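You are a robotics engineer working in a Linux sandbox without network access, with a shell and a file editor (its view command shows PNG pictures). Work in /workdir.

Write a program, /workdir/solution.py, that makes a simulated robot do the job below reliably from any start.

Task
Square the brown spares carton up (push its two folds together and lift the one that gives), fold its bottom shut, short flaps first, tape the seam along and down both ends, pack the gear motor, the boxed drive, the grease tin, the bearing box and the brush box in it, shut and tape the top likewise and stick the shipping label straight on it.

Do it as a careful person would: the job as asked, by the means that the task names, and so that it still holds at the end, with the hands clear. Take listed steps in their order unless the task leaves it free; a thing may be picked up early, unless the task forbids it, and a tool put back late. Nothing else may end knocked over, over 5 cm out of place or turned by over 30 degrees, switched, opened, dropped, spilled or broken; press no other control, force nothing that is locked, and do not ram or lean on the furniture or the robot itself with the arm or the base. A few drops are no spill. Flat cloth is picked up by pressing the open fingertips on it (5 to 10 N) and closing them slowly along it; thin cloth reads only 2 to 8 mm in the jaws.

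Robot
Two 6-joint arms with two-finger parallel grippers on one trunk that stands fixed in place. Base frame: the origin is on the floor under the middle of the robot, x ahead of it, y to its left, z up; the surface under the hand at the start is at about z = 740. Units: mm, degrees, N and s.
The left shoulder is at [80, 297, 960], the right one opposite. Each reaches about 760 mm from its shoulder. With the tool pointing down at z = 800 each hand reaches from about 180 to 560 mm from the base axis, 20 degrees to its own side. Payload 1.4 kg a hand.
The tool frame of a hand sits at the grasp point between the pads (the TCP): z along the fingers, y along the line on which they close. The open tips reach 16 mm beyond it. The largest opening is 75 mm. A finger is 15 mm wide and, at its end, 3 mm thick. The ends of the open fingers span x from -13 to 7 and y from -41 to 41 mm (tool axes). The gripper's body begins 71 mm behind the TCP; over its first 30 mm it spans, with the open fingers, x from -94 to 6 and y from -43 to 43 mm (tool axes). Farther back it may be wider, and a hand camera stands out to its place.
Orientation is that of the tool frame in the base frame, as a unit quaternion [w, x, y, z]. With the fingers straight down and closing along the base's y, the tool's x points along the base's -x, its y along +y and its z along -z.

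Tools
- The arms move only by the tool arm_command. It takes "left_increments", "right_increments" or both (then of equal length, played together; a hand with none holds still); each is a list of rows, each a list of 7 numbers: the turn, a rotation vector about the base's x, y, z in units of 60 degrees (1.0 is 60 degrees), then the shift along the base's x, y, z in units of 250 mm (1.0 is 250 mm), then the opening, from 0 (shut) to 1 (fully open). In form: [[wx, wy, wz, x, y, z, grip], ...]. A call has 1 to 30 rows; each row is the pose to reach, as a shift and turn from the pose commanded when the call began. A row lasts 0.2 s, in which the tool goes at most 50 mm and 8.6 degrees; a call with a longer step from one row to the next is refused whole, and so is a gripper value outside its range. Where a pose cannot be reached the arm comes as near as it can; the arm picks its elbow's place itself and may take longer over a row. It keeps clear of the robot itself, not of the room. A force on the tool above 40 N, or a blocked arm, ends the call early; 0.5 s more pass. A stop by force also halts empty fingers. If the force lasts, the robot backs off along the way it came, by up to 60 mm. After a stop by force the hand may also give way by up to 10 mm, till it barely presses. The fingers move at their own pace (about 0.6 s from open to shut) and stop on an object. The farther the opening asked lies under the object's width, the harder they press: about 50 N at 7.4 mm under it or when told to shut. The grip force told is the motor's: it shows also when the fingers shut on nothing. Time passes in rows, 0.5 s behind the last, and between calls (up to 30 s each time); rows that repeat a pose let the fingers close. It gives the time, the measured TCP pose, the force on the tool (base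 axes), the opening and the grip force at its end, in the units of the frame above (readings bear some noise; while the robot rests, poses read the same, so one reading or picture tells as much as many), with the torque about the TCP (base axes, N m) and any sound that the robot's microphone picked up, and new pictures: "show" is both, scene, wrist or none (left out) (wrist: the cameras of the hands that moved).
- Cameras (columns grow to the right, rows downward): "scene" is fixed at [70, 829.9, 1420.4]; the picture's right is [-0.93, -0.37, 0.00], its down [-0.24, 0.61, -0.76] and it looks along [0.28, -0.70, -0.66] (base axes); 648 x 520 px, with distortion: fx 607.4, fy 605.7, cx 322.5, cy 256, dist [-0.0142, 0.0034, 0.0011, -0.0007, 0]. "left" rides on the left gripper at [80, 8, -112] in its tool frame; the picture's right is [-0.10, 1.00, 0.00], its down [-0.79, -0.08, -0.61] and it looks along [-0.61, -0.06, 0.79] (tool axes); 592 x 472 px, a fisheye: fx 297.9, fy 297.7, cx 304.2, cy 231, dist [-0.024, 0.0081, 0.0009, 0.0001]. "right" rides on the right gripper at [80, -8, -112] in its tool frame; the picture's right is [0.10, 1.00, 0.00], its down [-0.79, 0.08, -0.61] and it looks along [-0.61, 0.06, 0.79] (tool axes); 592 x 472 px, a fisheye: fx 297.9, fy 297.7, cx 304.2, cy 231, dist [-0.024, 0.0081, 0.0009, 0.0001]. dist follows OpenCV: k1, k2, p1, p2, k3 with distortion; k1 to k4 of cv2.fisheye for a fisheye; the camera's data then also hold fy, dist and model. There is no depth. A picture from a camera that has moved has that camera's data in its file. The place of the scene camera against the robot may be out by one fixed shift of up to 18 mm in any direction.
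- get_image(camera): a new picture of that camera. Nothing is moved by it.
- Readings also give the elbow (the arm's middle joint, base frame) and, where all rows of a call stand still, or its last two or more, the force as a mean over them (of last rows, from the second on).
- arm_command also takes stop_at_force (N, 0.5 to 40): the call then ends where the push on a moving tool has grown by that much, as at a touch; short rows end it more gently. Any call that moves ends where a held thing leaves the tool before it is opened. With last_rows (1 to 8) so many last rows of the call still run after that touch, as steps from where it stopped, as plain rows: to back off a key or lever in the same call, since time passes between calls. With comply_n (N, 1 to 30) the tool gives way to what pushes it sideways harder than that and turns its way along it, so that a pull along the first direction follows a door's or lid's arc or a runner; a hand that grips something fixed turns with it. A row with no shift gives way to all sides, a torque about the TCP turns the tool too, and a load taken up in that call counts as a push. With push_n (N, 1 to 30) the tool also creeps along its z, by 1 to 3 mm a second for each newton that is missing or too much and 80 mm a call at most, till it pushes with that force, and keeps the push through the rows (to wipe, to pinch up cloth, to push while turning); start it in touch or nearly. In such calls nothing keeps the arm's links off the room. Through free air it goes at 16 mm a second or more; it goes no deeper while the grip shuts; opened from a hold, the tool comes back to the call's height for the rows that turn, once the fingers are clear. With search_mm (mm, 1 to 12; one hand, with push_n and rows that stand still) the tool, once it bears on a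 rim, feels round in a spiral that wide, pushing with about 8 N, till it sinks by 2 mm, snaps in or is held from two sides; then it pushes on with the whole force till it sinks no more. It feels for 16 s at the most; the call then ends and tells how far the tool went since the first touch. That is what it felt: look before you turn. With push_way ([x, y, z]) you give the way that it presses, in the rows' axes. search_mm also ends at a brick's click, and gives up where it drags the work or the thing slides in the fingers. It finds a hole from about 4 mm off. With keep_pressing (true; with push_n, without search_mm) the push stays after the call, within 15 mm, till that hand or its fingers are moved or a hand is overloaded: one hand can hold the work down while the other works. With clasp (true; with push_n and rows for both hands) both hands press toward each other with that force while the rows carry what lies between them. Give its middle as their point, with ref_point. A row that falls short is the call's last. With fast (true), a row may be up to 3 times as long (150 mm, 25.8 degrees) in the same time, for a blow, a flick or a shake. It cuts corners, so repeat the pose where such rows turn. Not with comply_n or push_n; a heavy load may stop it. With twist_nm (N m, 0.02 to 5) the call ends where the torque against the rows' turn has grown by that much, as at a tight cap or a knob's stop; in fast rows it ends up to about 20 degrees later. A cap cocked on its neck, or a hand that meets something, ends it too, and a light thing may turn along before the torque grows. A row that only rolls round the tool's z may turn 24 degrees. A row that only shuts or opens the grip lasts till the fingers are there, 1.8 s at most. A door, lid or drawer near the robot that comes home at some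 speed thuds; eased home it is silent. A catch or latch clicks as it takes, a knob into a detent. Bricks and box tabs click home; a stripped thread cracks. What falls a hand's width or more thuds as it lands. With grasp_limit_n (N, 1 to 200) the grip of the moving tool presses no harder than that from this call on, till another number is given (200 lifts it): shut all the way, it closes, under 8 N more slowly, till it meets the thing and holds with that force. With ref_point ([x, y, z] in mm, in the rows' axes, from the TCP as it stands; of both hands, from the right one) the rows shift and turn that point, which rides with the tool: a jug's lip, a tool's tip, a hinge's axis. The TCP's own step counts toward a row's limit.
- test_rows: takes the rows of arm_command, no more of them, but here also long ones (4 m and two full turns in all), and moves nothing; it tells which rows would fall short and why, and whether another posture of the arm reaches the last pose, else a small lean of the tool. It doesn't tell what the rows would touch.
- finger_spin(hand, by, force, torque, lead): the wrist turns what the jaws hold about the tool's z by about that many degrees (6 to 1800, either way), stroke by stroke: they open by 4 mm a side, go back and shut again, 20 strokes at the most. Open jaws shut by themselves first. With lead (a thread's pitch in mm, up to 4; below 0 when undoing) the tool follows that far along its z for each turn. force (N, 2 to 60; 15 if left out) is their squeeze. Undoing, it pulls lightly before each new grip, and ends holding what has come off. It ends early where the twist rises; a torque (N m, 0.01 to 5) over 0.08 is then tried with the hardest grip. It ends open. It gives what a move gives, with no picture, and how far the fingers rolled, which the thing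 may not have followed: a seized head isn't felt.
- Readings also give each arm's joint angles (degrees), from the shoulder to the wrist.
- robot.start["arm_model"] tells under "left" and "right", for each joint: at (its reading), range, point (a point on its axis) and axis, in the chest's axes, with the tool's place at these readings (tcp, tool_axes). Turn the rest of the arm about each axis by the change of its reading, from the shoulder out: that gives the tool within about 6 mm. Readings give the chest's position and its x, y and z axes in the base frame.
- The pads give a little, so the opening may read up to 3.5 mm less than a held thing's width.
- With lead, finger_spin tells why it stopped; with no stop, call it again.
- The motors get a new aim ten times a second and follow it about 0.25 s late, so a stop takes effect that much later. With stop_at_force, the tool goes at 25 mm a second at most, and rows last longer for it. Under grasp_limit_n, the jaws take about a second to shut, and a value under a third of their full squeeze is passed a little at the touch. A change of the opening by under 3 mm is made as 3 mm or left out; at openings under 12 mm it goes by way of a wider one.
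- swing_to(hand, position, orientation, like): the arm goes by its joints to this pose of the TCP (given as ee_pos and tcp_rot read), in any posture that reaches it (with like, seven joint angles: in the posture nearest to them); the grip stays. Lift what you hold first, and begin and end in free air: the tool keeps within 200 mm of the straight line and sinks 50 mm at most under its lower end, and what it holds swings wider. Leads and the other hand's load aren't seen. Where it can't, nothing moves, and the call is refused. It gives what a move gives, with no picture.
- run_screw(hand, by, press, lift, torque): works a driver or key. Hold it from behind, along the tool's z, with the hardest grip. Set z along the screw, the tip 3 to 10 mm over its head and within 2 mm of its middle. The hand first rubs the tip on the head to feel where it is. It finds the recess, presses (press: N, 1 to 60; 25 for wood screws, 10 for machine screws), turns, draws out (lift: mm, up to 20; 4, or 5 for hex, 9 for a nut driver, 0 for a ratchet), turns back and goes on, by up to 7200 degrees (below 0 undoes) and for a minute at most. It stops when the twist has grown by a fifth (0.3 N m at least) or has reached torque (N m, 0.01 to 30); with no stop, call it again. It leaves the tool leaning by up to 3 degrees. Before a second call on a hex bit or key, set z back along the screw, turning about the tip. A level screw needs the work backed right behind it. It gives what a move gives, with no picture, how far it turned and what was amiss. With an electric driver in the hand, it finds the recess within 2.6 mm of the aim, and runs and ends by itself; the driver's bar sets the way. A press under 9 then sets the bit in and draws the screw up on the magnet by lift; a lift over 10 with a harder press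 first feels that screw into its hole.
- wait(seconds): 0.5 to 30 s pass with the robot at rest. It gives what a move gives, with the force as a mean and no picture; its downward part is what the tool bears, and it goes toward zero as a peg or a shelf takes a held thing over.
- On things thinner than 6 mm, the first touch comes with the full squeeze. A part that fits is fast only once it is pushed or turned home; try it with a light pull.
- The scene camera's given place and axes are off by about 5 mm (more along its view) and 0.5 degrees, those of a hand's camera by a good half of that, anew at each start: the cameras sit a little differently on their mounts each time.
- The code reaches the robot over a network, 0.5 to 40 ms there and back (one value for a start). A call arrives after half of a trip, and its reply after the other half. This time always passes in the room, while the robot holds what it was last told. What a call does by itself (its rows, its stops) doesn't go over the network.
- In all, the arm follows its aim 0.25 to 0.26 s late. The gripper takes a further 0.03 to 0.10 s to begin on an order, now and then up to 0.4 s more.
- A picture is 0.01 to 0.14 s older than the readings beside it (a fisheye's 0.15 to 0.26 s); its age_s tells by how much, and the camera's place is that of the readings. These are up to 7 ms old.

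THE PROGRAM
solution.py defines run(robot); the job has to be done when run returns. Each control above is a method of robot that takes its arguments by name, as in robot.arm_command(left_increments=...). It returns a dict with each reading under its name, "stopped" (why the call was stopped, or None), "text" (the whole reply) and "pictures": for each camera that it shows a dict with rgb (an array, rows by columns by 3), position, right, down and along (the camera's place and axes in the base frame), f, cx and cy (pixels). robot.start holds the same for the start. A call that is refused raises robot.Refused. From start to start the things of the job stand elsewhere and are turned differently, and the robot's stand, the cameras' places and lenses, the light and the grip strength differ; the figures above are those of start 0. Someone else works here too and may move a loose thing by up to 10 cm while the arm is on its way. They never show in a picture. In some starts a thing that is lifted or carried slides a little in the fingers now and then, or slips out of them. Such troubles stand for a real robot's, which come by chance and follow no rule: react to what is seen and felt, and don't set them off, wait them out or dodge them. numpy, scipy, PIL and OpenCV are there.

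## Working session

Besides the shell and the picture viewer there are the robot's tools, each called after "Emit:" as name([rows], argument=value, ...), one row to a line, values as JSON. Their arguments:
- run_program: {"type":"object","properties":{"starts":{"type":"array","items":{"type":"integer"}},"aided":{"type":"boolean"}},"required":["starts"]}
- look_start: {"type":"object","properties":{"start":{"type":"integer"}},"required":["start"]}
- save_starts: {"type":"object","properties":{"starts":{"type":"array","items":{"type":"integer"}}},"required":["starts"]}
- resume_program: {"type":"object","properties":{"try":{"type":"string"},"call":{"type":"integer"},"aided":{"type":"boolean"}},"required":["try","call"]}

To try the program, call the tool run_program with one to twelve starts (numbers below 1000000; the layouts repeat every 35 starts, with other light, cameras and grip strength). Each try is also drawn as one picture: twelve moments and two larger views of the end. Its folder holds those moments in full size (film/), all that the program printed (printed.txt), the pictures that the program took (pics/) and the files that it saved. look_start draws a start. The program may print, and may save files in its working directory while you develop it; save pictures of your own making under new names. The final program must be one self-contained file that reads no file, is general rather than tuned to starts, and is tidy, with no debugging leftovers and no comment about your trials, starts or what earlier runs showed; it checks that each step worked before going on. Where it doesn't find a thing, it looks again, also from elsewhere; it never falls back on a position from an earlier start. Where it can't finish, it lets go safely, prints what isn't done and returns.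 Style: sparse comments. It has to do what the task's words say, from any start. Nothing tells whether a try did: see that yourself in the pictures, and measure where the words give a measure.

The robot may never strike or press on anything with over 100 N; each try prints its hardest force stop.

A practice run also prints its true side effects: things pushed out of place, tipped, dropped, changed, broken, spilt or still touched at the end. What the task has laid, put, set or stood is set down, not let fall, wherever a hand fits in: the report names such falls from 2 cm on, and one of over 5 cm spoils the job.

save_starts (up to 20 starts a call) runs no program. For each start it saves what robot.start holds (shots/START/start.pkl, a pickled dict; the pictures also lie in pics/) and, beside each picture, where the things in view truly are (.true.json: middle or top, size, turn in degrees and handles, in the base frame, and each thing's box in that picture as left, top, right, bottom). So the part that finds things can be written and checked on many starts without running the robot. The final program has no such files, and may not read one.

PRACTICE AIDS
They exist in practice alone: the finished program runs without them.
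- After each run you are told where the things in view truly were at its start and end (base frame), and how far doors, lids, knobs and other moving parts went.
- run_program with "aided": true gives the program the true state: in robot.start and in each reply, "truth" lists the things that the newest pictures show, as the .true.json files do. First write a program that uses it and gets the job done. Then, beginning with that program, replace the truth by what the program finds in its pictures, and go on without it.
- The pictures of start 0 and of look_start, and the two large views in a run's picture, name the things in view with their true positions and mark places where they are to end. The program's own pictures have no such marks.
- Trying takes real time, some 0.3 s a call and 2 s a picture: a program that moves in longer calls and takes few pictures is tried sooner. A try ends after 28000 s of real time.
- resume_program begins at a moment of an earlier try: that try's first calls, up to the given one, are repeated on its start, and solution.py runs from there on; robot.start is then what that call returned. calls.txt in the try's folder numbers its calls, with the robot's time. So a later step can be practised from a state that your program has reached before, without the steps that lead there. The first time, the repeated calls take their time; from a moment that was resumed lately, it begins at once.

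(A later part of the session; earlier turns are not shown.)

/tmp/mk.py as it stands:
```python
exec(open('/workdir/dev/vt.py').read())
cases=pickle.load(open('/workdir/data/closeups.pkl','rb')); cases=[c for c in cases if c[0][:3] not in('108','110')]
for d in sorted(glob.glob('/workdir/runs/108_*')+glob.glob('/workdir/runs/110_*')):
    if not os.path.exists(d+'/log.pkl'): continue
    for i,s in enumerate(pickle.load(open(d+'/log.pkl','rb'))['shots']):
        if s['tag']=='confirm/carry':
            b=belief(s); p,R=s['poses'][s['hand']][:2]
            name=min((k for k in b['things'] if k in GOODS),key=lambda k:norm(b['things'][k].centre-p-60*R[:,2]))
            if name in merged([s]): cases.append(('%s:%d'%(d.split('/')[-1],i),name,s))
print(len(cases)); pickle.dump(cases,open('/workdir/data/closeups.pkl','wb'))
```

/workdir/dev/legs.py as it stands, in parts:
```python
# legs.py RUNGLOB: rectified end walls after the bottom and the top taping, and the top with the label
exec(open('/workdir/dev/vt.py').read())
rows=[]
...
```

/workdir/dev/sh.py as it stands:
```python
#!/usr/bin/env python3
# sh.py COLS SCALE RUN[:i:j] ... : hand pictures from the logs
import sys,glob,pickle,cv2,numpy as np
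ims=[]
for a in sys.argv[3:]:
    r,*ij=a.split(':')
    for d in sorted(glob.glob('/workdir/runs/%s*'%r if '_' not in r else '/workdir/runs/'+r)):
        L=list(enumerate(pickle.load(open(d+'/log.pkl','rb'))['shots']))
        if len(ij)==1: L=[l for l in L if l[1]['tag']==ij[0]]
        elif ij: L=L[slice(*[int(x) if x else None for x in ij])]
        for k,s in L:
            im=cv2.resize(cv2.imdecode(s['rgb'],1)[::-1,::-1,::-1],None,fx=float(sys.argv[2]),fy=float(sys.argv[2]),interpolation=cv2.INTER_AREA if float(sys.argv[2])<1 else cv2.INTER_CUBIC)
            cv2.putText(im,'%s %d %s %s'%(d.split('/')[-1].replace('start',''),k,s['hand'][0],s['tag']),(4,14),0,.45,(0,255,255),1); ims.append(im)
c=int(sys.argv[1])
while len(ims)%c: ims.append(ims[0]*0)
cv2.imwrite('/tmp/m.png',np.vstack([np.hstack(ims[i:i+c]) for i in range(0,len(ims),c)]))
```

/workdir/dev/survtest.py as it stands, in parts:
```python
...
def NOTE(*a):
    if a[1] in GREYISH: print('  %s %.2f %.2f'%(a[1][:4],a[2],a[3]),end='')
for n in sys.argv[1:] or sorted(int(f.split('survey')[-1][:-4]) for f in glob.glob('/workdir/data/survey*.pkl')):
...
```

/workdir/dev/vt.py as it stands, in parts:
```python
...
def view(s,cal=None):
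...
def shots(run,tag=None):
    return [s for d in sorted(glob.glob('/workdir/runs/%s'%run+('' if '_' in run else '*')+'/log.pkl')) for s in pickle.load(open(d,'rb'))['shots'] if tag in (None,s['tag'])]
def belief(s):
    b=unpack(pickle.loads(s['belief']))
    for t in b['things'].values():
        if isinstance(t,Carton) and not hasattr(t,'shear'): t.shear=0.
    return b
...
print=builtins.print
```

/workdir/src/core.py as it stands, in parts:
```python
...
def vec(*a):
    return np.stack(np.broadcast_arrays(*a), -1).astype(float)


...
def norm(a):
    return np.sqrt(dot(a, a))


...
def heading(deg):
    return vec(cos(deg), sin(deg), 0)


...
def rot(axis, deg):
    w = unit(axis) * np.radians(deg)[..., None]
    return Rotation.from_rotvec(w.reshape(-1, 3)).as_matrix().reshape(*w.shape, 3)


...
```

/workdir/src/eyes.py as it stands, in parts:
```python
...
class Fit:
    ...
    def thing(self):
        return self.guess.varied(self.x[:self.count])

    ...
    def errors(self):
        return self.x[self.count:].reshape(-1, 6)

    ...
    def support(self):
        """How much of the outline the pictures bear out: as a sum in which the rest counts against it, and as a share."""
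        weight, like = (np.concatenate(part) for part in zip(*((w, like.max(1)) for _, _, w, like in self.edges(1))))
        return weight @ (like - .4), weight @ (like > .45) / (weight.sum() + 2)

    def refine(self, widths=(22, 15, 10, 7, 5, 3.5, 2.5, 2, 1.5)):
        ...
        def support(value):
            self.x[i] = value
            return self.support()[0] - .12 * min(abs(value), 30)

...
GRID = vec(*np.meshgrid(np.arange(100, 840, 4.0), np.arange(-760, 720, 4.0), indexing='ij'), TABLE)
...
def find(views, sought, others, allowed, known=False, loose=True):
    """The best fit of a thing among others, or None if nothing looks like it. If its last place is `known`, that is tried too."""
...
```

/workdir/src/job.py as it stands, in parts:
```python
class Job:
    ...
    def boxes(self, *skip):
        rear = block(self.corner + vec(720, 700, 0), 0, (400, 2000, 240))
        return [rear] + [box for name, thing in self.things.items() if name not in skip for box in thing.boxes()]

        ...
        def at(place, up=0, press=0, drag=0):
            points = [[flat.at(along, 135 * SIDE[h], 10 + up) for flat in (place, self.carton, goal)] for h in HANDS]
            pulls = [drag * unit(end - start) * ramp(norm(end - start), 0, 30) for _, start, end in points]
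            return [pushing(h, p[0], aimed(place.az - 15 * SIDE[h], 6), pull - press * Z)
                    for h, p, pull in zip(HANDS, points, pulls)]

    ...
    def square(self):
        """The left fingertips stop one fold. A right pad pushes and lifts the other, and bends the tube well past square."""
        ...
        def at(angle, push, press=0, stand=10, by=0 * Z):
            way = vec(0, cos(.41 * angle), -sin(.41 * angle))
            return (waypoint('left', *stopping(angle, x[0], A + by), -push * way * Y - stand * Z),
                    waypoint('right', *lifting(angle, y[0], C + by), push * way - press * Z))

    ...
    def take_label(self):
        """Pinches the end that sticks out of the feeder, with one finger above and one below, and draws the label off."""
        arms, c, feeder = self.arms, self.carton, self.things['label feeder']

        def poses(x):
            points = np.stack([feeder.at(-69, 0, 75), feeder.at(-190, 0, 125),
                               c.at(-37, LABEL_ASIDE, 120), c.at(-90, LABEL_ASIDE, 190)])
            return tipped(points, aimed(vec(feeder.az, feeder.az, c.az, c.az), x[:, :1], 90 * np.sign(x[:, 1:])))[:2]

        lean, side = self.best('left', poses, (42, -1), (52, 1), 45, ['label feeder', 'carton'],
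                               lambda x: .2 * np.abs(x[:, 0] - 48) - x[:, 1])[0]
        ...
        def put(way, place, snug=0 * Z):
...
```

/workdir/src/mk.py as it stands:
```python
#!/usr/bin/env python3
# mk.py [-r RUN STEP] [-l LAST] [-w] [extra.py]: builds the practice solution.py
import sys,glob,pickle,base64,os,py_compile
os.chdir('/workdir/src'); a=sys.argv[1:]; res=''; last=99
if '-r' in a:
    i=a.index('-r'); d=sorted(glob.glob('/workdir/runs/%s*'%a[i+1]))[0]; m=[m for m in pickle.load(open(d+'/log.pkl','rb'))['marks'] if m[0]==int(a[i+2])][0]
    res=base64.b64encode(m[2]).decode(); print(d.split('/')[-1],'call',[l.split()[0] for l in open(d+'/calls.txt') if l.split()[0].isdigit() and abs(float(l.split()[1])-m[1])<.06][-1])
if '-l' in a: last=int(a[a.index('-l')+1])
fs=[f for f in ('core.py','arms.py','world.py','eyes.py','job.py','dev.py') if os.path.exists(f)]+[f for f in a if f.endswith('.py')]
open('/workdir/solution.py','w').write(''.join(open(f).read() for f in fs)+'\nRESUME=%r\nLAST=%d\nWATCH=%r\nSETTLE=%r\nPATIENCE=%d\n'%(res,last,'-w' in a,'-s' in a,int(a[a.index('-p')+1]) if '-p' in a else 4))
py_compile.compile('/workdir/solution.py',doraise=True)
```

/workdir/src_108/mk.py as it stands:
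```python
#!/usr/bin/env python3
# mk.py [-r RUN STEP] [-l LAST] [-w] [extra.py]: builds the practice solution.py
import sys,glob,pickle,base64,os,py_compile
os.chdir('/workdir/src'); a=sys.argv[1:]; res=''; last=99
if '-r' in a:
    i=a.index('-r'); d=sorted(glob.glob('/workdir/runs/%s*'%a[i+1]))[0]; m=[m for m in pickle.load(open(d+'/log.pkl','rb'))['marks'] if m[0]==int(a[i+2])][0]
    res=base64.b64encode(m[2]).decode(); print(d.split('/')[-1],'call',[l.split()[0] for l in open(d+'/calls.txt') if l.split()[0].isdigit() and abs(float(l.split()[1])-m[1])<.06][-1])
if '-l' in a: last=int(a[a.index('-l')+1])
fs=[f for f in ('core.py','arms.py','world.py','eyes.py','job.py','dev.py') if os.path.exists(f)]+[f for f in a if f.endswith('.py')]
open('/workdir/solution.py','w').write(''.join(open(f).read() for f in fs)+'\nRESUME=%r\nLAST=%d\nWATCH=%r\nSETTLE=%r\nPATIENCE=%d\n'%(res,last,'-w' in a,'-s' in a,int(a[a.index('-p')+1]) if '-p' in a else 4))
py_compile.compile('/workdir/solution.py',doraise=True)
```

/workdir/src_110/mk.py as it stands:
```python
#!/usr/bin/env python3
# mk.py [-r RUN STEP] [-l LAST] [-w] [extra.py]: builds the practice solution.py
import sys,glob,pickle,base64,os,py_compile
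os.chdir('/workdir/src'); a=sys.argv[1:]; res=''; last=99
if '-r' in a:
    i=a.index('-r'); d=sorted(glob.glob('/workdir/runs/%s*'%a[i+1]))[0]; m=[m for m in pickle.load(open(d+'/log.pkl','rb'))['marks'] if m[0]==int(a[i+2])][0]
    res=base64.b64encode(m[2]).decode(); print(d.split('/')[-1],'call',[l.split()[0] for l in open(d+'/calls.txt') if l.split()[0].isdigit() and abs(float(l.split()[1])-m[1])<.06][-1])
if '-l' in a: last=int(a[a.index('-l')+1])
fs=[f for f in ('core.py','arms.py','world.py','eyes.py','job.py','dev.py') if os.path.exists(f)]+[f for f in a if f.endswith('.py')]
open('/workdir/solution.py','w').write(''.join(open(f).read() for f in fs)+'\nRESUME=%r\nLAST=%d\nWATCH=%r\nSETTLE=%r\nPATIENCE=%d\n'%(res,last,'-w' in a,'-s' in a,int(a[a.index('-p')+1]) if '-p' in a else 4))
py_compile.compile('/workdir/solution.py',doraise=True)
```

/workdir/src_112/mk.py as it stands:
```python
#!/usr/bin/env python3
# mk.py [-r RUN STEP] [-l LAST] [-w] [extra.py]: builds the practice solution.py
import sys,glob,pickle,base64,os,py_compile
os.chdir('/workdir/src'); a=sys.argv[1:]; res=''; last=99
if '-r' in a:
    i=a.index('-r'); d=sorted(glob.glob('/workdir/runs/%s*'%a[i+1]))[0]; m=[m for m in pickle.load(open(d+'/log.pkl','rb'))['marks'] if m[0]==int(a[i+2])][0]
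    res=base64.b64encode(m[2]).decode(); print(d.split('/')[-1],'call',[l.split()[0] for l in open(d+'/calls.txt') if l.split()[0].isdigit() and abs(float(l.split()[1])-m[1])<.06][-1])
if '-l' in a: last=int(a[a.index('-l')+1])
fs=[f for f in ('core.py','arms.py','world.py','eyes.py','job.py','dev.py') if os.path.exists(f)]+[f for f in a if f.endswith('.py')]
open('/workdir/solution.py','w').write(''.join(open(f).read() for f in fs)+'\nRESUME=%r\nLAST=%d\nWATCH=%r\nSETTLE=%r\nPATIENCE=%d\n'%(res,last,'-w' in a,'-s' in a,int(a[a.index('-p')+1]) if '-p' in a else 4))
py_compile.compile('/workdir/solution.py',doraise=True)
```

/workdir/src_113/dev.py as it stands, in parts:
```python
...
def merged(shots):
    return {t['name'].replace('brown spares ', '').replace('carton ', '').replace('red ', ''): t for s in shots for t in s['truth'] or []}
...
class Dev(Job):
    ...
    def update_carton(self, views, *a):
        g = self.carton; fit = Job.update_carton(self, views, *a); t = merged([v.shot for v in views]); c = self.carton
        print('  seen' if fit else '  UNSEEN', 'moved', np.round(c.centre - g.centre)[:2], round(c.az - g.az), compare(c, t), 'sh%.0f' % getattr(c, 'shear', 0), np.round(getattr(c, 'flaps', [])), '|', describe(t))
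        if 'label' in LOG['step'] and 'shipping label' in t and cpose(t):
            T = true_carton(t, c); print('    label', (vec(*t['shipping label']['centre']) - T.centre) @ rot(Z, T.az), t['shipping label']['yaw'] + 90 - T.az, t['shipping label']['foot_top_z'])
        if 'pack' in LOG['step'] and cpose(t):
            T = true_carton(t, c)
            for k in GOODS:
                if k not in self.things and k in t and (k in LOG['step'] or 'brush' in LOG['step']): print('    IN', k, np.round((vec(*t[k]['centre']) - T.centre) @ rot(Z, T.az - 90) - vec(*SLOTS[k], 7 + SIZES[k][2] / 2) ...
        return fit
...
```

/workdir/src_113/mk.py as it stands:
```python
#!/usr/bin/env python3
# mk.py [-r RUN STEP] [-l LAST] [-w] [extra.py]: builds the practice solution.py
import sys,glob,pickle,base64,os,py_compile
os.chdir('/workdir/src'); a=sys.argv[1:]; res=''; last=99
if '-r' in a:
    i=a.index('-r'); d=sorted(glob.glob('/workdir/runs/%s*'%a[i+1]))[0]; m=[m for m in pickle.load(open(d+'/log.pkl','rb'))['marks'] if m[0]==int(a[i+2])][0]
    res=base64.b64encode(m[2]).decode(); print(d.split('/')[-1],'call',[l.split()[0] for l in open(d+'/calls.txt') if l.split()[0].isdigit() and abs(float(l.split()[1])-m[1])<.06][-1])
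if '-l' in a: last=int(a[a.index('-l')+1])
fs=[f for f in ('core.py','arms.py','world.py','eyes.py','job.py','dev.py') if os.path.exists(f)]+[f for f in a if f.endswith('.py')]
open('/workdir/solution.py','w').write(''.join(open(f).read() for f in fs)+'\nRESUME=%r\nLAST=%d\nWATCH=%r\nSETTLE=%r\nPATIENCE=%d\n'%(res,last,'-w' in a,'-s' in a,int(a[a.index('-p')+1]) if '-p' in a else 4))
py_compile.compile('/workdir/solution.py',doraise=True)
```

```bash
cd /workdir; d=$(ls -td runs/* | head -1); echo $d; cat $d/log.txt | cut -c1-200; python3 dev/sh.py 2 1.3 $(basename $d):0:4
```

```text
runs/115_start78
[20] stick the label on t=870
  take_label l [48.  1.] 35
  spot moved [-9. 17.] 1 labe(-20,14,0)
  spot moved [ 1. -2.] 0 labe(-19,11,0)
  ~ open c[454. -12. 792.] az-29 tip180 lean-0 w[] bt=90 fb=90 ft=90 lb=89 lt=90 rt=90 l[-1. -0.  3.] r[ 0.  1. -2.]
  ~ open c[454. -12. 792.] az-29 tip180 lean-0 w[] bt=90 fb=90 ft=90 lb=89 lt=90 rt=90 l[-1. -0.  3.] r[ 0.  1. -2.]
  ~ shut c[454. -12. 792.] az-29 tip180 lean-0 w[] bt=90 fb=90 ft=90 lb=89 lt=90 rt=90 l[-3. -0. -7.] r[ 0.  1. -2.]
  ~ shut c[454. -12. 792.] az-29 tip180 lean-0 w[] bt=90 fb=90 ft=90 lb=89 lt=90 rt=90 l[-3. -0. -7.] r[ 0.  1. -2.]
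    fit carton 0.84;  seen moved [-3.  3.] 0 cart(-7,8,0) sh0 [90. 91. 84. 99.] | c[454. -11. 792.] az-29 tip180 lean-0 w[90.0] bt=90 fb=90 ft=90 lt=90 rt=90
    label [ 40.  382.2  75. ] 50.12510257348464 [814.0, 816.0]
    fit carton 0.87;  seen moved [ 3. -1.] 0 cart(-4,7,0) sh-0 [98. 90. 83. 86.] | c[454. -12. 792.] az-29 tip180 lean0 w[90.0] bb=90 bt=90 ft=90 lb=89 lt=90 rt=90
    label [ 40.  382.4  75. ] 50.119456953700805 [814.0, 816.0]
  take_label l [48.  1.] 37
  spot moved [-3.  6.] 1 labe(-22,17,1)
  spot moved [ 2. -6.] -1 labe(-20,12,1)
  ~ open c[502.  28. 795.] az-35 tip168 lean-12 w[90.0] bt=90 ft=90 lt=90 rt=90 l[-0. -1.  2.] r[-0.  1.  1.]
  ~ open c[502.  28. 795.] az-35 tip168 lean-12 w[90.0] bt=90 ft=90 lt=90 rt=90 l[-0. -1.  2.] r[-0.  1.  1.]
  ~ shut c[502.  28. 795.] az-35 tip168 lean-12 w[90.0] bt=90 ft=90 lt=90 rt=90 l[-1.  0. -7.] r[-0.  1.  1.]
  ~ shut c[502.  28. 795.] az-35 tip168 lean-12 w[90.0] bt=90 ft=90 lt=90 rt=90 l[-1.  0. -7.] r[-0.  1.  1.]
    fit carton 0.86;  seen moved [-7. -4.] -1 cart(-11,4,-1) sh0 [90. 91. 90. 98.] | c[454. -12. 792.] az-29 tip180 lean0 w[90.0] bt=90 ft=90 lt=90 rt=90
    label [ 40.1 382.3  75. ] 50.108584058622895 [814.0, 816.0]
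    fit carton 0.86;  seen moved [8. 3.] 1 cart(-4,7,0) sh0 [98. 99. 84. 93.] | c[454. -11. 792.] az-29 tip180 lean-0 w[90.0] bt=90 ft=90 lt=90 rt=90
    label [ 40.1 382.3  75. ] 50.108584058622895 [814.0, 816.0]
  take_label l [48.  1.] 37
  spot moved [-1.  9.] 1 labe(-21,20,2)
  spot moved [  1. -10.] -2 labe(-20,10,0)
  ~ open c[502.  28. 795.] az-35 tip168 lean-12 w[90.0] bt=90 ft=90 lt=90 rt=90 l[ 0. -1.  2.] r[0. 0. 0.]
  ~ open c[502.  28. 795.] az-35 tip168 lean-12 w[90.0] bt=90 ft=90 lt=90 rt=90 l[ 0. -1.  2.] r[0. 0. 0.]
  ~ shut c[502.  28. 795.] az-35 tip168 lean-12 w[90.0] bt=90 ft=90 lt=90 rt=90 l[-2. -1. -7.] r[0. 0. 0.]
  ~ shut c[502.  28. 795.] az-35 tip168 lean-12 w[90.0] bt=90 ft=90 lt=90 rt=90 l[-2. -1. -7.] r[0. 0. 0.]
    fit carton 0.84;  seen moved [-6. -5.] -1 cart(-9,2,-1) sh0 [89. 91. 90. 99.] | c[454. -12. 792.] az-29 tip180 lean0 w[90.0] bt=90 ft=90 lt=90 rt=90
    label [ 40.1 382.3  75. ] 50.108584058622895 [814.0, 816.0]
    fit carton 0.87;  seen moved [5. 6.] 1 cart(-5,8,0) sh-0 [97. 96. 84. 93.] | c[454. -11. 792.] az-29 tip180 lean-0 w[90.0] bt=90 ft=90 lt=90 rt=90
    label [ 40.1 382.3  75. ] 50.10858405862289 [814.0, 816.0]
  take_label l [48.  1.] 37
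  spot moved [-3.  8.] 1 labe(-23,19,2)
  spot moved [ 2. -7.] -1 labe(-21,11,1)
  ~ open c[502.  28. 795.] az-35 tip168 lean-12 w[90.0] bt=90 ft=90 lt=90 rt=90 l[ 1. -1.  3.] r[-0.  0. -0.]
  ~ open c[502.  28. 795.] az-35 tip168 lean-12 w[90.0] bt=90 ft=90 lt=90 rt=90 l[ 1. -1.  3.] r[-0.  0. -0.]
  ~ shut c[502.  28. 795.] az-35 tip168 lean-12 w[90.0] bt=90 ft=90 lt=90 rt=90 l[-1.  0. -6.] r[-0.  0. -0.]
  ~ shut c[502.  28. 795.] az-35 tip168 lean-12 w[90.0] bt=90 ft=90 lt=90 rt=90 l[-1.  0. -6.] r[-0.  0. -0.]
    fit carton 0.85;  seen moved [-5. -5.] -1 cart(-10,2,-1) sh0 [89. 91. 90. 99.] | c[454. -12. 792.] az-29 tip180 lean0 w[90.0] bt=90 ft=90 lt=90 rt=90
    label [ 40.1 382.3  75. ] 50.1085840586229 [814.0, 816.0]
    fit carton 0.87;  seen moved [6. 6.] 1 cart(-4,8,0) sh-0 [98. 97. 84. 93.] | c[454. -11. 792.] az-29 tip180 lean-0 w[90.0] bt=90 ft=90 lt=90 rt=90
    label [ 40.1 382.3  75. ] 50.10858405862289 [814.0, 816.0]
  take_label l [48.  1.] 37
  spot moved [-2.  7.] 1 labe(-23,18,2)
  spot moved [ 3. -7.] -1 labe(-20,11,1)
  ~ open c[502.  28. 795.] az-35 tip168 lean-12 w[90.0] bt=90 ft=90 lt=90 rt=90 l[-0. -0.  1.] r[ 1. -0.  1.]
  ~ open c[502.  28. 795.] az-35 tip168 lean-12 w[90.0] bt=90 ft=90 lt=90 rt=90 l[-0. -0.  1.] r[ 1. -0.  1.]
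  ~ shut c[502.  28. 795.] az-35 tip168 lean-12 w[90.0] bt=90 ft=90 lt=90 rt=90 l[-1. -0. -5.] r[ 1. -0.  1.]
  ~ shut c[502.  28. 795.] az-35 tip168 lean-12 w[90.0] bt=90 ft=90 lt=90 rt=90 l[-1. -0. -5.] r[ 1. -0.  1.]
    fit carton 0.86;  seen moved [-6. -4.] -1 cart(-10,4,-1) sh0 [90. 92. 84. 99.] | c[454. -12. 792.] az-29 tip180 lean0 w[90.0] bt=90 ft=90 lt=90 rt=90
    label [ 40.1 382.3  75. ] 50.1085840586229 [814.0, 816.0]
    fit carton 0.84;  seen moved [5. 4.] 1 cart(-5,8,1) sh-0 [98. 92. 83. 86.] | c[454. -11. 792.] az-29 tip180 lean-0 w[90.0] bt=90 ft=90 lt=90 rt=90
    label [ 40.1 382.3  75. ] 50.10858405862289 [814.0, 816.0]
  take_label l [48.  1.] 37
  spot moved [-2.  6.] 1 labe(-23,17,2)
  spot moved [ 2. -6.] -1 labe(-20,11,1)
  ~ open c[502.  28. 795.] az-35 tip168 lean-12 w[90.0] bt=90 ft=90 lt=90 rt=90 l[-0. -1.  2.] r[-0.  1.  0.]
  ~ open c[502.  28. 795.] az-35 tip168 lean-12 w[90.0] bt=90 ft=90 lt=90 rt=90 l[-0. -1.  2.] r[-0.  1.  0.]
  ~ shut c[502.  28. 795.] az-35 tip168 lean-12 w[90.0] bt=90 ft=90 lt=90 rt=90 l[-2.  0. -8.] r[-0.  1.  0.]
  ~ shut c[502.  28. 795.] az-35 tip168 lean-12 w[90.0] bt=90 ft=90 lt=90 rt=90 l[-2.  0. -8.] r[-0.  1.  0.]
    fit carton 0.93;  seen moved [-2. -1.] 0 cart(-7,7,0) sh0 [85. 83. 84. 88.] | c[454. -12. 792.] az-29 tip180 lean0 w[90.0] bt=90 ft=90 lt=90 rt=90
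    label [ 40.1 382.3  75. ] 50.1085840586229 [814.0, 816.0]
    fit carton 0.83;  seen moved [2. 1.] 0 cart(-5,8,0) sh0 [83. 91. 84. 86.] | c[454. -11. 792.] az-29 tip180 lean-0 w[90.0] bt=90 ft=90 lt=90 rt=90
    label [ 40.1 382.3  75. ] 50.108584058622895 [814.0, 816.0]
  take_label l [48.  1.] 37
  spot moved [-3.  8.] 1 labe(-23,19,2)
  spot moved [ 2. -7.] -1 labe(-21,12,1)
  ~ open c[502.  28. 795.] az-35 tip168 lean-12 w[90.0] bt=90 ft=90 lt=90 rt=90 l[ 0. -0.  3.] r[ 0. -0.  1.]
  ~ open c[502.  28. 795.] az-35 tip168 lean-12 w[90.0] bt=90 ft=90 lt=90 rt=90 l[ 0. -0.  3.] r[ 0. -0.  1.]
  ~ shut c[502.  28. 795.] az-35 tip168 lean-12 w[90.0] bt=90 ft=90 lt=90 rt=90 l[-3.  0. -7.] r[ 0. -0.  1.]
  ~ shut c[502.  28. 795.] az-35 tip168 lean-12 w[90.0] bt=90 ft=90 lt=90 rt=90 l[-3.  0. -7.] r[ 0. -0.  1.]
    fit carton 0.85;  seen moved [-6. -5.] -1 cart(-11,3,-1) sh0 [90. 91. 90. 99.] | c[454. -12. 792.] az-29 tip180 lean0 w[90.0] bt=90 ft=90 lt=90 rt=90
    label [ 40.1 382.3  75. ] 50.108584058622895 [814.0, 816.0]
    fit carton 0.88;  seen moved [6. 5.] 1 cart(-5,8,0) sh0 [98. 97. 84. 93.] | c[454. -11. 792.] az-29 tip180 lean-0 w[90.0] bt=90 ft=90 lt=90 rt=90
    label [ 40.1 382.3  75. ] 50.10858405862288 [814.0, 816.0]
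  take_label l [48.  1.] 37
  spot moved [-3. 10.] 2 labe(-23,22,3)
  spot moved [  2. -10.] -2 labe(-21,12,1)
  ~ open c[502.  28. 795.] az-35 tip168 lean-12 w[90.0] bt=90 ft=90 lt=90 rt=90 l[ 1. -2.  4.] r[ 0.  0. -0.]
  ~ open c[502.  28. 795.] az-35 tip168 lean-12 w[90.0] bt=90 ft=90 lt=90 rt=90 l[ 1. -2.  4.] r[ 0.  0. -0.]
  ~ shut c[502.  28. 795.] az-35 tip168 lean-12 w[90.0] bt=90 ft=90 lt=90 rt=90 l[-2.  0. -6.] r[ 0.  0. -0.]
  ~ shut c[502.  28. 795.] az-35 tip168 lean-12 w[90.0] bt=90 ft=90 lt=90 rt=90 l[-2.  0. -6.] r[ 0.  0. -0.]
    fit carton 0.84;  seen moved [-4. -3.] -1 cart(-9,5,0) sh0 [90. 91. 90. 99.] | c[454. -12. 792.] az-29 tip180 lean0 w[90.0] bt=90 ft=90 lt=90 rt=90
    label [ 40.1 382.3  75. ] 50.10858405862291 [814.0, 816.0]
    fit carton 0.84;  seen moved [6. 3.] 1 cart(-4,8,0) sh-0 [98. 92. 83. 86.] | c[454. -11. 792.] az-29 tip180 lean-0 w[90.0] bt=90 ft=90 lt=90 rt=90
    label [ 40.1 382.3  75. ] 50.10858405862289 [814.0, 816.0]
FAILED stick the label on it does not take effect ['attempt:2032']
offsets [-0.8  0.5  1.6 -0.1 -0.4 -1.2 -0.5  1.3  1.5] [-0.2  0.3  0.5  0.4 -1.5 -3.  -1.5 -0.3 -1.4]
wall {'arm_command': 214, 'get_image': 62} cpu 25
```

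View /tmp/m.png

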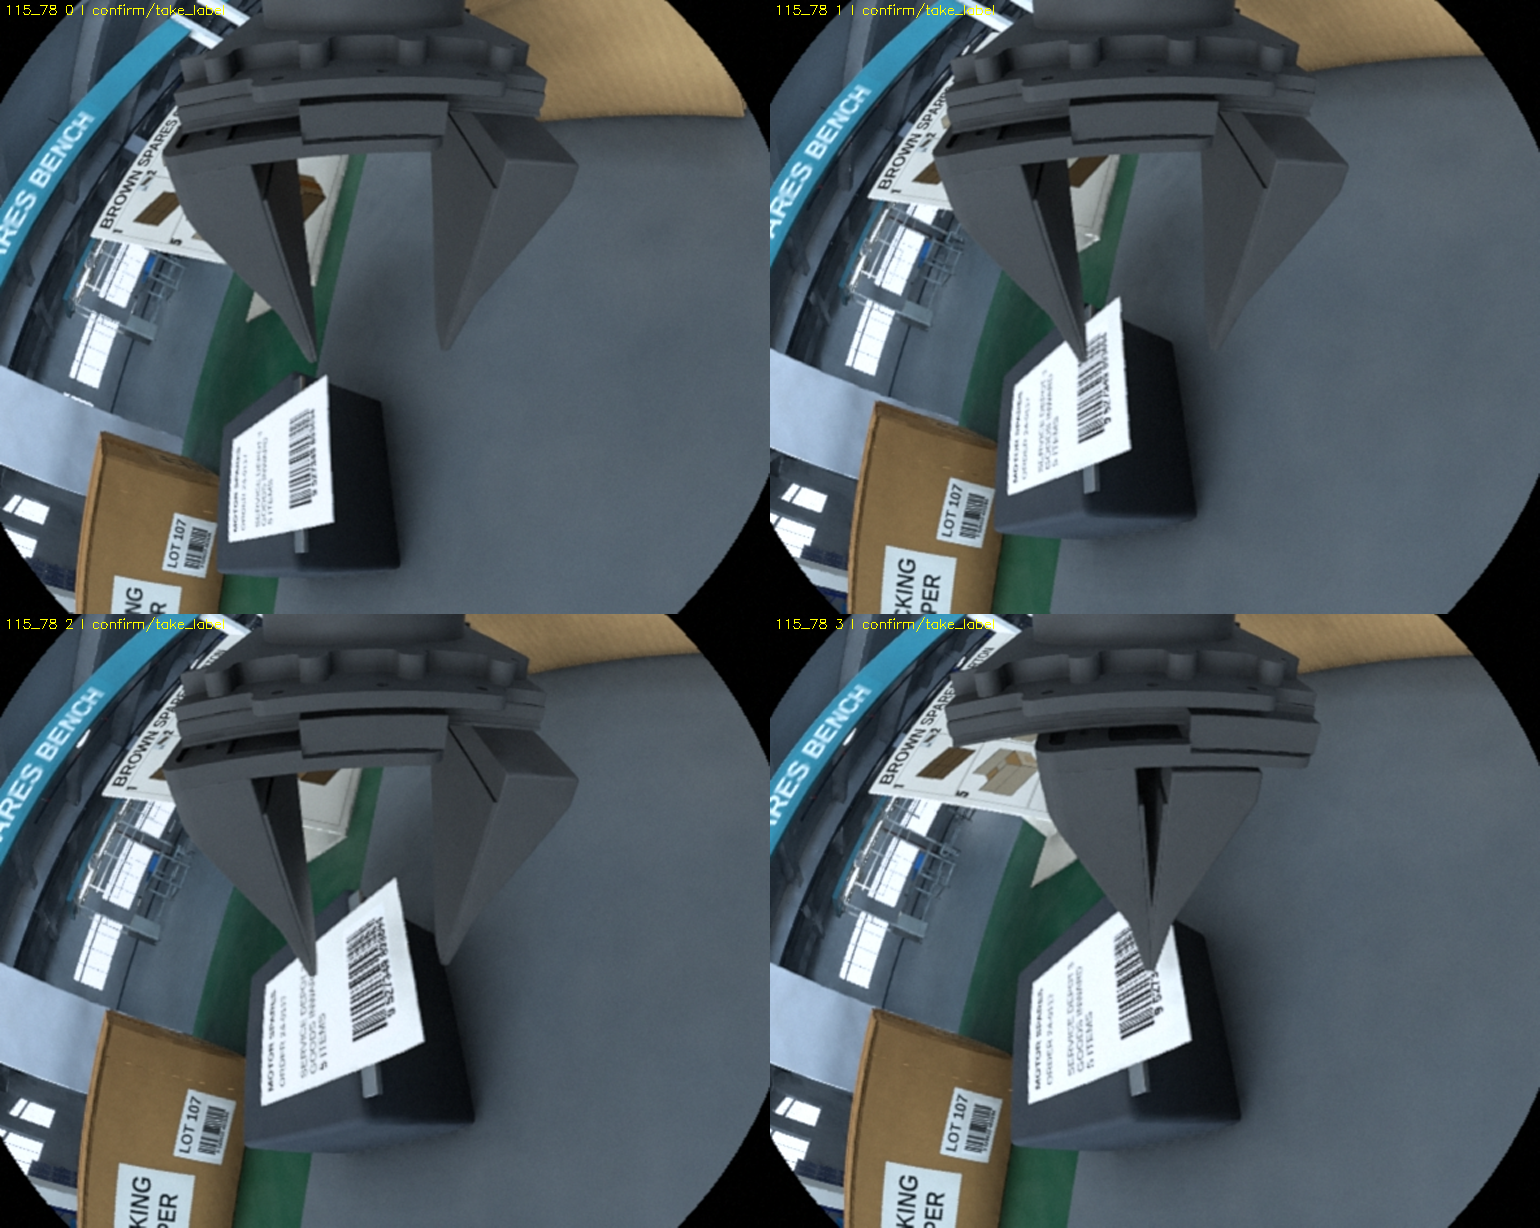

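```bash
cd /workdir; cat > dev/lab.py <<'E'
exec(open('/workdir/dev/vt.py').read())
from scipy.optimize import least_squares
NOTE=lambda *a:0
runs=[d.split('/')[-1] for r in sys.argv[1:] for d in sorted(glob.glob('/workdir/runs/%s*'%r))]
for r in runs:
    S=shots(r,'confirm/take_label')[:2]
    for k,s in enumerate(S):
        v=view(s); b=belief(s); old=b['things']['label feeder']
        oth=[box for n,t in b['things'].items() if n!='label feeder' for box in t.boxes()]
        fit=find([v],old.put(old.centre,old.az),oth,norm(GRID-old.centre)<130,True)
        c1=fit.thing.centre-fit.errors[0,3:]; A=rot(Z,fit.thing.az); sup=fit.support()[1]; e1=fit.errors[0].copy()
        def intool(fit):
            e=fit.errors[0]; R=rot(e[:3],norm(e[:3])); P=fit.thing.at(-83,0,75)
            return v.shot['pivot']+R.T@(P-e[3:]-v.shot['pivot'])
        p1=intool(fit)
        fit.trust=np.diag(1/np.square([1e-2,1e-2,1e-2,6,6,6,60,60,60.])); fit.prior=fit.x.copy(); fit.refine((5,3.5,2.5,2,1.5,1.5))
        p2=intool(fit); t=merged([s]).get('shipping label')
        T=vec(*t['centre'])-57*heading(t['yaw']+90)
        print(r[4:],k,'used-free',(c1+A@vec(-83,0,75)-p2)@A,'rot-free',(p1-p2)@A,'free-true',(p2-T)@A,'e',e1,fit.errors[0,:3]@A,'%.2f %.2f'%(sup,fit.support()[1]))
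E
python3 dev/lab.py 115 111 112 2>&1 | cut -c1-200
```

```text
start78 0 used-free [-0.1 -0.2 -1.4] rot-free [ 0.3  0.1 -0.1] free-true [-13.5  20.    0.2] e [-1.3  0.5  0.1 -0.1  0.1  1.2] [-1.5  1.  -0.1] 0.98 0.98
start78 1 used-free [ 0.7 -0.5 -0.6] rot-free [ 0.7 -0.3 -0.6] free-true [-14.3  17.5   1. ] e [-0.7 -0.1  0.   0.4 -0.2 -0.4] [-1.1  0.  -0. ] 0.98 0.98
start0 0 used-free [-1.5 -0.6  0.5] rot-free [-1.4 -0.4  0.9] free-true [-12.6   5.7  -0.7] e [-0.2  0.4 -0.1 -0.3 -0.5  0.2] [-0.6  0.5 -0.1] 0.94 0.94
start0 1 used-free [-0.9 -0.4  0.6] rot-free [-0.9 -0.3  0.6] free-true [-7.5 -1.  -1.1] e [-0.5  0.2 -0.  -0.3 -0.6  0.5] [-0.8  0.3 -0.1] 0.97 0.98
start1 0 used-free [ 0.5 -0.3 -1.4] rot-free [ 0.8 -0.1 -0.5] free-true [-20.2  17.5   3.2] e [-0.6  0.8  0.  -0.  -0.3 -1.8] [-1.2  0.6 -0.1] 0.98 0.98
start1 1 used-free [ 0.1 -0.2 -0.3] rot-free [ 0.2 -0.  -0.1] free-true [-18.7  17.   -0.2] e [-0.4  0.4 -0.1 -0.3 -0.7  0.4] [-0.7  0.3 -0.2] 0.98 0.98
start10 0 used-free [ 1.3 -0.6 -1.4] rot-free [ 1.5 -0.5 -0.8] free-true [-4.3 -3.2  2.1] e [-0.5  0.6  0.1  0.2 -0.1 -0.6] [-1.2  0.6  0. ] 0.98 0.97
start10 1 used-free [ 0.  -0.2 -0.2] rot-free [ 0.1 -0.  -0.1] free-true [ 0.4 -8.9  0.5] e [-0.3  0.3 -0.1 -0.2 -0.7 -0.3] [-0.5  0.3 -0.2] 0.97 0.97
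start11 0 used-free [ 0.3 -0.4 -1.7] rot-free [ 0.6 -0.  -0.4] free-true [-26.8  34.6   3.4] e [-1.   0.7 -0.   0.3 -0.4 -1.8] [-1.4  1.  -0.2] 0.98 0.98
start11 1 used-free [ 1.6 -0.7 -1.5] rot-free [ 1.7 -0.6 -1.1] free-true [-30.1  31.    2.8] e [-0.5  0.3  0.   0.3 -0.  -1.4] [-1.1  0.2  0. ] 0.98 0.98
start12 0 used-free [ 1.6 -0.8 -2.3] rot-free [ 1.9 -0.4 -1.1] free-true [-7.9 22.9  3.8] e [-1.2  0.7  0.   0.  -0.4 -1.6] [-2.1  0.7 -0.1] 0.98 0.98
start12 1 used-free [ 1.2 -0.7 -0.9] rot-free [ 1.2 -0.6 -0.9] free-true [-5.5 16.1  2.8] e [-0.7 -0.   0.   0.2 -0.3 -1.9] [-1.2 -0.2  0. ] 0.98 0.98
start2 0 used-free [-0.2 -0.2 -0.1] rot-free [-0.2 -0.   0.1] free-true [30.3 -3.3  0.9] e [-0.1  0.2 -0.1 -0.  -0.5 -0.8] [-0.2  0.1 -0.1] 0.97 0.97
start2 1 used-free [-0.2 -0.2 -0.1] rot-free [-0.1 -0.   0.1] free-true [36.7 -5.9  3.6] e [-0.5  0.4 -0.1 -0.1 -1.1 -3.6] [-0.8  0.3 -0.1] 0.98 0.98
start3 0 used-free [ 2.  -0.7 -1.8] rot-free [ 2.1 -0.6 -1.2] free-true [-11.8   2.6   3.6] e [-0.5  0.4  0.   0.2 -0.1 -1.8] [-1.3  0.3  0. ] 0.98 0.98
start3 1 used-free [ 0.5 -0.4 -0.5] rot-free [ 0.5 -0.2 -0.4] free-true [-8.9  1.   1.2] e [-0.6  0.2  0.1  0.2 -0.1 -0.7] [-0.9  0.2  0. ] 0.97 0.97
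start5 0 used-free [ 0.8 -0.6 -0.9] rot-free [ 0.8 -0.2 -0.6] free-true [-15.3  12.1  -2.7] e [-1.2  0.1  0.1  0.8 -0.2  3.6] [-1.8  0.1  0. ] 0.98 0.98
start5 1 used-free [ 0.7 -0.4 -0.3] rot-free [ 0.6 -0.3 -0.6] free-true [-8.4  4.7 -0.5] e [-0.6 -0.2  0.1  0.5 -0.   0.9] [-1.  -0.4  0.1] 0.98 0.97
start6 0 used-free [ 3.  -1.1 -2. ] rot-free [ 3.  -0.9 -2.1] free-true [-12.8   7.1   3.4] e [-0.6 -0.1  0.1  0.3 -0.1 -1.4] [-1.7 -0.6  0. ] 0.98 0.97
start6 1 used-free [ 0.9 -0.6 -0.8] rot-free [ 0.9 -0.4 -0.9] free-true [-10.1   7.    1.4] e [-0.9 -0.1  0.1  0.3 -0.2 -0.6] [-1.5 -0.3  0.1] 0.98 0.98
start7 0 used-free [ 1.  -0.6 -1.7] rot-free [ 1.3 -0.4 -0.9] free-true [-11.8  -2.8   4.9] e [-0.5  0.7 -0.1  0.3 -0.1 -3.2] [-0.8  0.7 -0.2] 0.98 0.95
start7 1 used-free [ 0.8 -0.5 -0.8] rot-free [ 0.9 -0.4 -0.8] free-true [-11.   -2.7   2.5] e [-0.6  0.1 -0.   0.4 -0.3 -1.7] [-1.   0.  -0.1] 0.98 0.98
start8 0 used-free [ 1.2 -0.7 -1.7] rot-free [ 1.4 -0.3 -0.9] free-true [-6.6  7.7  3.1] e [-1.1  0.1  0.   0.4 -0.3 -1.4] [-1.7  0.3 -0.2] 0.98 0.98
start8 1 used-free [ 1.  -0.6 -0.9] rot-free [ 1.  -0.4 -0.9] free-true [-5.1  9.1  2. ] e [-0.8 -0.3  0.1 -0.   0.1 -1.1] [-1.4 -0.2  0.1] 0.98 0.98
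start9 0 used-free [ 1.8 -0.9 -2.3] rot-free [ 2.1 -0.7 -1.2] free-true [-0.9 -0.7  4.6] e [-0.7  0.9  0.   0.1 -0.2 -2.3] [-1.5  0.8  0. ] 0.98 0.98
start9 1 used-free [ 0.9 -0.6 -0.8] rot-free [ 0.9 -0.5 -0.8] free-true [ 1.6 -5.1  2.3] e [-0.7  0.1  0.1  0.2 -0.2 -1.5] [-1.2 -0.1  0.1] 0.98 0.98
start48 0 used-free [ 1.9 -0.9 -1.9] rot-free [ 2.1 -0.7 -1.3] free-true [-5.7 -1.7  3.4] e [-0.7  0.6  0.   0.2 -0.1 -1.4] [-1.6  0.5 -0. ] 0.98 0.96
start48 1 used-free [ 1.1 -0.6 -0.8] rot-free [ 1.  -0.5 -0.9] free-true [-2.7 -3.8  1.8] e [-0.7 -0.   0.1  0.3 -0.1 -0.9] [-1.2 -0.2  0. ] 0.98 0.98
start49 0 used-free [ 0.  -0.2 -1. ] rot-free [ 0.3 -0.  -0.1] free-true [-2.6 14.3  1.6] e [-0.6  0.5 -0.   0.3 -0.  -0.6] [-0.7  0.7 -0.1] 0.98 0.98
start49 1 used-free [ 0.1 -0.1 -0.3] rot-free [ 0.1 -0.1 -0.1] free-true [-1.7 13.1  1.5] e [-0.4  0.3  0.1 -0.2  0.5 -1.2] [-0.5  0.4  0.1] 0.98 0.98
start50 0 used-free [-1.7 -0.4 -0.1] rot-free [-1.4 -0.5  0.8] free-true [-10.3   6.4   0.2] e [ 0.3  0.9  0.1  0.2  0.  -0.2] [-0.   1.2  0.2] 0.94 0.97
start50 1 used-free [-0.8 -0.3  0.3] rot-free [-0.7 -0.3  0.5] free-true [-6.1 -0.5 -0.1] e [-0.3  0.5  0.1  0.1 -0.1 -0.2] [-0.6  0.5  0.1] 0.94 0.97
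start51 0 used-free [ 1.6 -0.8 -2. ] rot-free [ 1.8 -0.6 -1.3] free-true [-8.  13.9  5. ] e [-0.7  0.7  0.   0.  -0.3 -3. ] [-1.5  0.5 -0. ] 0.98 0.98
start51 1 used-free [ 0.8 -0.6 -0.8] rot-free [ 0.8 -0.4 -0.7] free-true [-6.2 11.9  2.3] e [-0.8  0.1  0.1  0.2 -0.1 -1.5] [-1.2 -0.1  0. ] 0.98 0.98
start52 0 used-free [ 1.4  0.6 -1.5] rot-free [ 1.5  0.6 -1. ] free-true [-16.3  18.1   3.6] e [-0.1  0.5  0.   0.  -0.  -2.1] [ 0.2  0.3 -0. ] 0.97 0.93
start52 1 used-free [-0.2 -0.1 -0.2] rot-free [-0.1 -0.   0.1] free-true [-10.   15.6   2.9] e [-0.4  0.5  0.   0.1 -0.1 -2.7] [-0.5  0.6  0. ] 0.97 0.97
start54 0 used-free [ 0.7 -0.2 -1.1] rot-free [ 0.9 -0.2 -0.5] free-true [ 4.7 -2.7  0.8] e [-0.8  0.1  0.2 -0.6  0.3  0.2] [-1.2  0.4  0.2] 0.98 0.98
start54 1 used-free [ 0.5 -0.3 -0.4] rot-free [ 0.5 -0.2 -0.4] free-true [ 6.8 -7.   0.9] e [-0.5 -0.1  0.1 -0.1  0.2 -0.5] [-0.8 -0.   0.1] 0.98 0.97
start55 0 used-free [ 1.3 -0.6 -1.9] rot-free [ 1.5 -0.5 -1. ] free-true [-17.   13.5   5.6] e [-0.3  0.7  0.   0.  -0.  -3.8] [-0.8  0.5 -0. ] 0.98 0.98
start55 1 used-free [ 0.6 -0.3 -0.6] rot-free [ 0.6 -0.3 -0.6] free-true [-16.   13.3   1.7] e [-0.4 -0.1  0.1 -0.2  0.4 -1.1] [-0.7 -0.2  0.2] 0.98 0.98
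start56 0 used-free [ 1.2 -0.8 -2.2] rot-free [ 1.5 -0.3 -0.9] free-true [-2.2 13.9  1.2] e [-1.3  0.9  0.1  0.1 -0.3  0.9] [-2.4  0.9 -0.1] 0.98 0.98
start56 1 used-free [ 0.4 -0.3 -0.2] rot-free [ 0.4 -0.2 -0.3] free-true [ 5.  4. -1.] e [-0.7 -0.   0.1 -0.2  0.3  1.2] [-1.1 -0.1  0.1] 0.98 0.98
start58 0 used-free [-0.4 -0.2  0.2] rot-free [-0.4 -0.2  0.3] free-true [-29.4  10.2  -1.4] e [-0.   0.1 -0.   0.  -0.3  1.2] [-0.1  0.1 -0. ] 0.98 0.98
start58 1 used-free [-0.5 -0.2  0.4] rot-free [-0.5 -0.2  0.3] free-true [-25.3   5.8  -1.8] e [-0.3  0.1  0.1  0.2  0.1  1.4] [-0.5  0.1  0.1] 0.98 0.98
start61 0 used-free [ 1.9 -0.8 -1.7] rot-free [ 2.  -0.7 -1.2] free-true [  4.9 -10.5   3.5] e [-0.8  0.4  0.1 -0.4 -0.  -1.8] [-1.7  0.3  0.1] 0.98 0.98
start61 1 used-free [ 0.9 -0.7 -0.9] rot-free [ 1.  -0.4 -0.8] free-true [  6.4 -11.4   2.8] e [-1.   0.2  0.1 -0.3 -0.1 -2. ] [-1.6  0.   0.1] 0.98 0.98
start62 0 used-free [-1.7 -0.8  0.5] rot-free [-1.6 -0.6  1. ] free-true [-21.3  23.   -0.1] e [-0.7  0.2  0.   0.2 -0.3 -0.4] [-1.1  0.5  0. ] 0.94 0.97
start62 1 used-free [-0.9 -0.5  0.7] rot-free [-0.9 -0.3  0.6] free-true [-18.2  19.   -0.2] e [-0.9 -0.1  0.2 -0.4  0.  -0.4] [-1.4  0.1  0.1] 0.96 0.97
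start64 0 used-free [ 0.4 -0.4 -1. ] rot-free [ 0.5 -0.  -0.4] free-true [-17.4  26.5   0.3] e [-0.9  0.1 -0.   0.4 -0.4  0.7] [-1.3  0.3 -0.1] 0.98 0.98
start64 1 used-free [ 1.5 -0.6 -0.7] rot-free [ 1.4 -0.4 -0.9] free-true [-20.1  31.8   0. ] e [-0.5 -0.4  0.1  0.4 -0.1  0.7] [-1.2 -0.5  0. ] 0.97 0.97
```

```bash
cd /workdir/src; ./mk.py -r 114_start75 20 -l 21 -w -p 0
```

```text
114_start75 call 403
```

Emit:
resume_program(try="114_start75", call=403, aided=true)

```text
start 75: the program ran to its end; ended at 880 s after 23 calls; force stops 0; side effects: none; picture: runs/116_start75/film.png
truly, at the start (base frame, mm): brown spares carton middle [385.0, 80.0, 742.0], turned -90.0 degrees; gear motor middle [311.0, -405.0, 760.0], turned -94.0 degrees; brown spares carton inside top [340.0, 80.0, 823.0], turned -90.0 degrees; boxed drive middle [587.0, 87.0, 756.0], turned -173.0 degrees; grease tin middle [374.0, -472.0, 760.0], turned 178.0 degrees; bearing box middle [252.0, 440.0, 754.0], turned -60.0 degrees; brush box middle [502.0, 400.0, 751.0], turned -91.0 degrees; shipping label middle [505.0, 295.0, 815.0], turned -90.0 degrees; red tape gun middle [409.0, -296.0, 769.0], turned 10.0 degrees; brown spares carton right wall middle [385.0, -115.0, 745.0], turned to 2.0 degrees (shut 90.0, open 0.0); label feeder middle [531.0, 295.0, 777.0], turned -90.0 degrees; brown spares carton right bottom flap middle [298.0, -115.0, 745.0], turned to -0.0 degrees (shut 90.0, open 0.0); brown spares carton back wall middle [385.0, -80.0, 751.0], turned to 178.0 degrees (shut 90.0, open 0.0); brown spares carton back bottom flap middle [294.0, -80.0, 751.0], turned to 0.0 degrees (shut 90.0, open 0.0)
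truly, at the end (base frame, mm): brown spares carton middle [437.0, 73.0, 792.0], turned -27.0 degrees; shipping label middle [417.0, 30.0, 845.0], turned -116.0 degrees; brown spares carton left top flap middle [333.0, 34.0, 839.0], turned to 90.0 degrees (shut 90.0, open 0.0); brown spares carton back top flap middle [383.0, -37.0, 843.0], turned to 90.2 degrees (shut 90.0, open 0.0); brown spares carton front top flap middle [419.0, 37.0, 843.0], turned to 90.3 degrees (shut 90.0, open 0.0); brown spares carton left wall middle [297.0, 52.0, 792.0], turned to 89.7 degrees (shut 90.0, open 0.0); brown spares carton right top flap middle [469.0, -34.0, 839.0], turned to 90.0 degrees (shut 90.0, open 0.0); brown spares carton back wall middle [365.0, -73.0, 792.0], turned to 90.3 degrees (shut 90.0, open 0.0); brown spares carton right wall middle [506.0, -52.0, 792.0], turned to 89.7 degrees (shut 90.0, open 0.0); label feeder middle [530.0, 295.0, 777.0], turned -90.0 degrees
truly, parts that move: brown spares carton right wall turns from 90 (shut) to 0 (open) degrees: 2 at the start, 2 to 135 on the way, 89.7 at the end; brown spares carton right bottom flap turns from 90 (shut) to 0 (open) degrees: -0 at the start, -0 to 144.9 on the way, 89.7 at the end; brown spares carton back wall turns from 90 (shut) to 0 (open) degrees: 178 at the start, 45 to 178 on the way, 90.3 at the end; brown spares carton back bottom flap turns from 90 (shut) to 0 (open) degrees: 0 at the start, -3.1 to 90.3 on the way, 90 at the end; brown spares carton left bottom flap turns from 90 (shut) to 0 (open) degrees: 0 at the start, 0 to 145.2 on the way, 89.7 at the end; brown spares carton left wall turns from 90 (shut) to 0 (open) degrees: 2 at the start, 2 to 135 on the way, 89.7 at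 the end; brown spares carton front bottom flap turns from 90 (shut) to 0 (open) degrees: 0 at the start, -6.7 to 90.3 on the way, 90 at the end; brown spares carton back top flap turns from 90 (shut) to 0 (open) degrees: 0 at the start, -8 to 90.3 on the way, 90.2 at the end
```

```bash
cd /workdir; d=$(ls -td runs/* | head -1); echo $d; head -20 $d/log.txt | cut -c1-260; python3 dev/sh.py 2 1.2 $(basename $d):0:4
```

```text
runs/116_start75
[20] stick the label on t=846
  take_label l [42.  1.] 11
  spot moved [6. 3.] 0 labe(-2,5,0)
  spot moved [ 2. -1.] 0 labe(0,4,0)
  ~ open c[401.   0. 792.] az-27 tip180 lean-0 w[89.7] bt=90 fb=90 ft=90 lb=89 lt=90 l[-1.  0. -0.] r[ 0.  2. -1.]
  ~ open c[401.   0. 792.] az-27 tip180 lean-0 w[89.7] bt=90 fb=90 ft=90 lb=89 lt=90 rb=89 l[-1.  0. -0.] r[ 0.  2. -1.]
  ~ shut c[401.   0. 792.] az-27 tip180 lean-0 w[89.7] bt=90 fb=90 ft=90 lb=89 lt=90 rb=89 l[3. 1. 8.] r[ 0.  2. -1.]
  ~ shut c[401.   0. 792.] az-27 tip180 lean-0 w[89.7] bt=90 fb=90 ft=90 lb=89 lt=90 rb=89 l[3. 1. 8.] r[ 0.  2. -1.]
    fit carton 0.86;  seen moved [ 0. -4.] 0 cart(3,-1,0) sh0 [89. 92. 90. 98.] | c[401.   0. 792.] az-27 tip180 lean0 w[89.7] bt=90 fb=90 ft=90 lb=89 lt=90 rt=90
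    label [ 16.2  35.9 188. ] 0.708464655957556 [881.0, 974.0]
    fit carton 0.87;  seen moved [-1.  3.] 0 cart(2,2,-1) sh0 [ 99. 100.  84.  83.] | c[401.   0. 792.] az-26 tip180 lean0 w[89.7] bb=90 bt=90 fb=90 ft=90 lb=89 lt=90 rt=90
    label [  0.8  33.9 105. ] 0.4036908754625621 [844.0, 845.0]
offsets [-0.3  0.1  0.4 -0.4 -0.3 -1.8 -0.7 -1.1 -1.8] [-1.5 -0.2  0.1  1.5 -0.8  1.   2.4 -0.  -0.8]
wall {'arm_command': 31, 'get_image': 7} cpu 4
```

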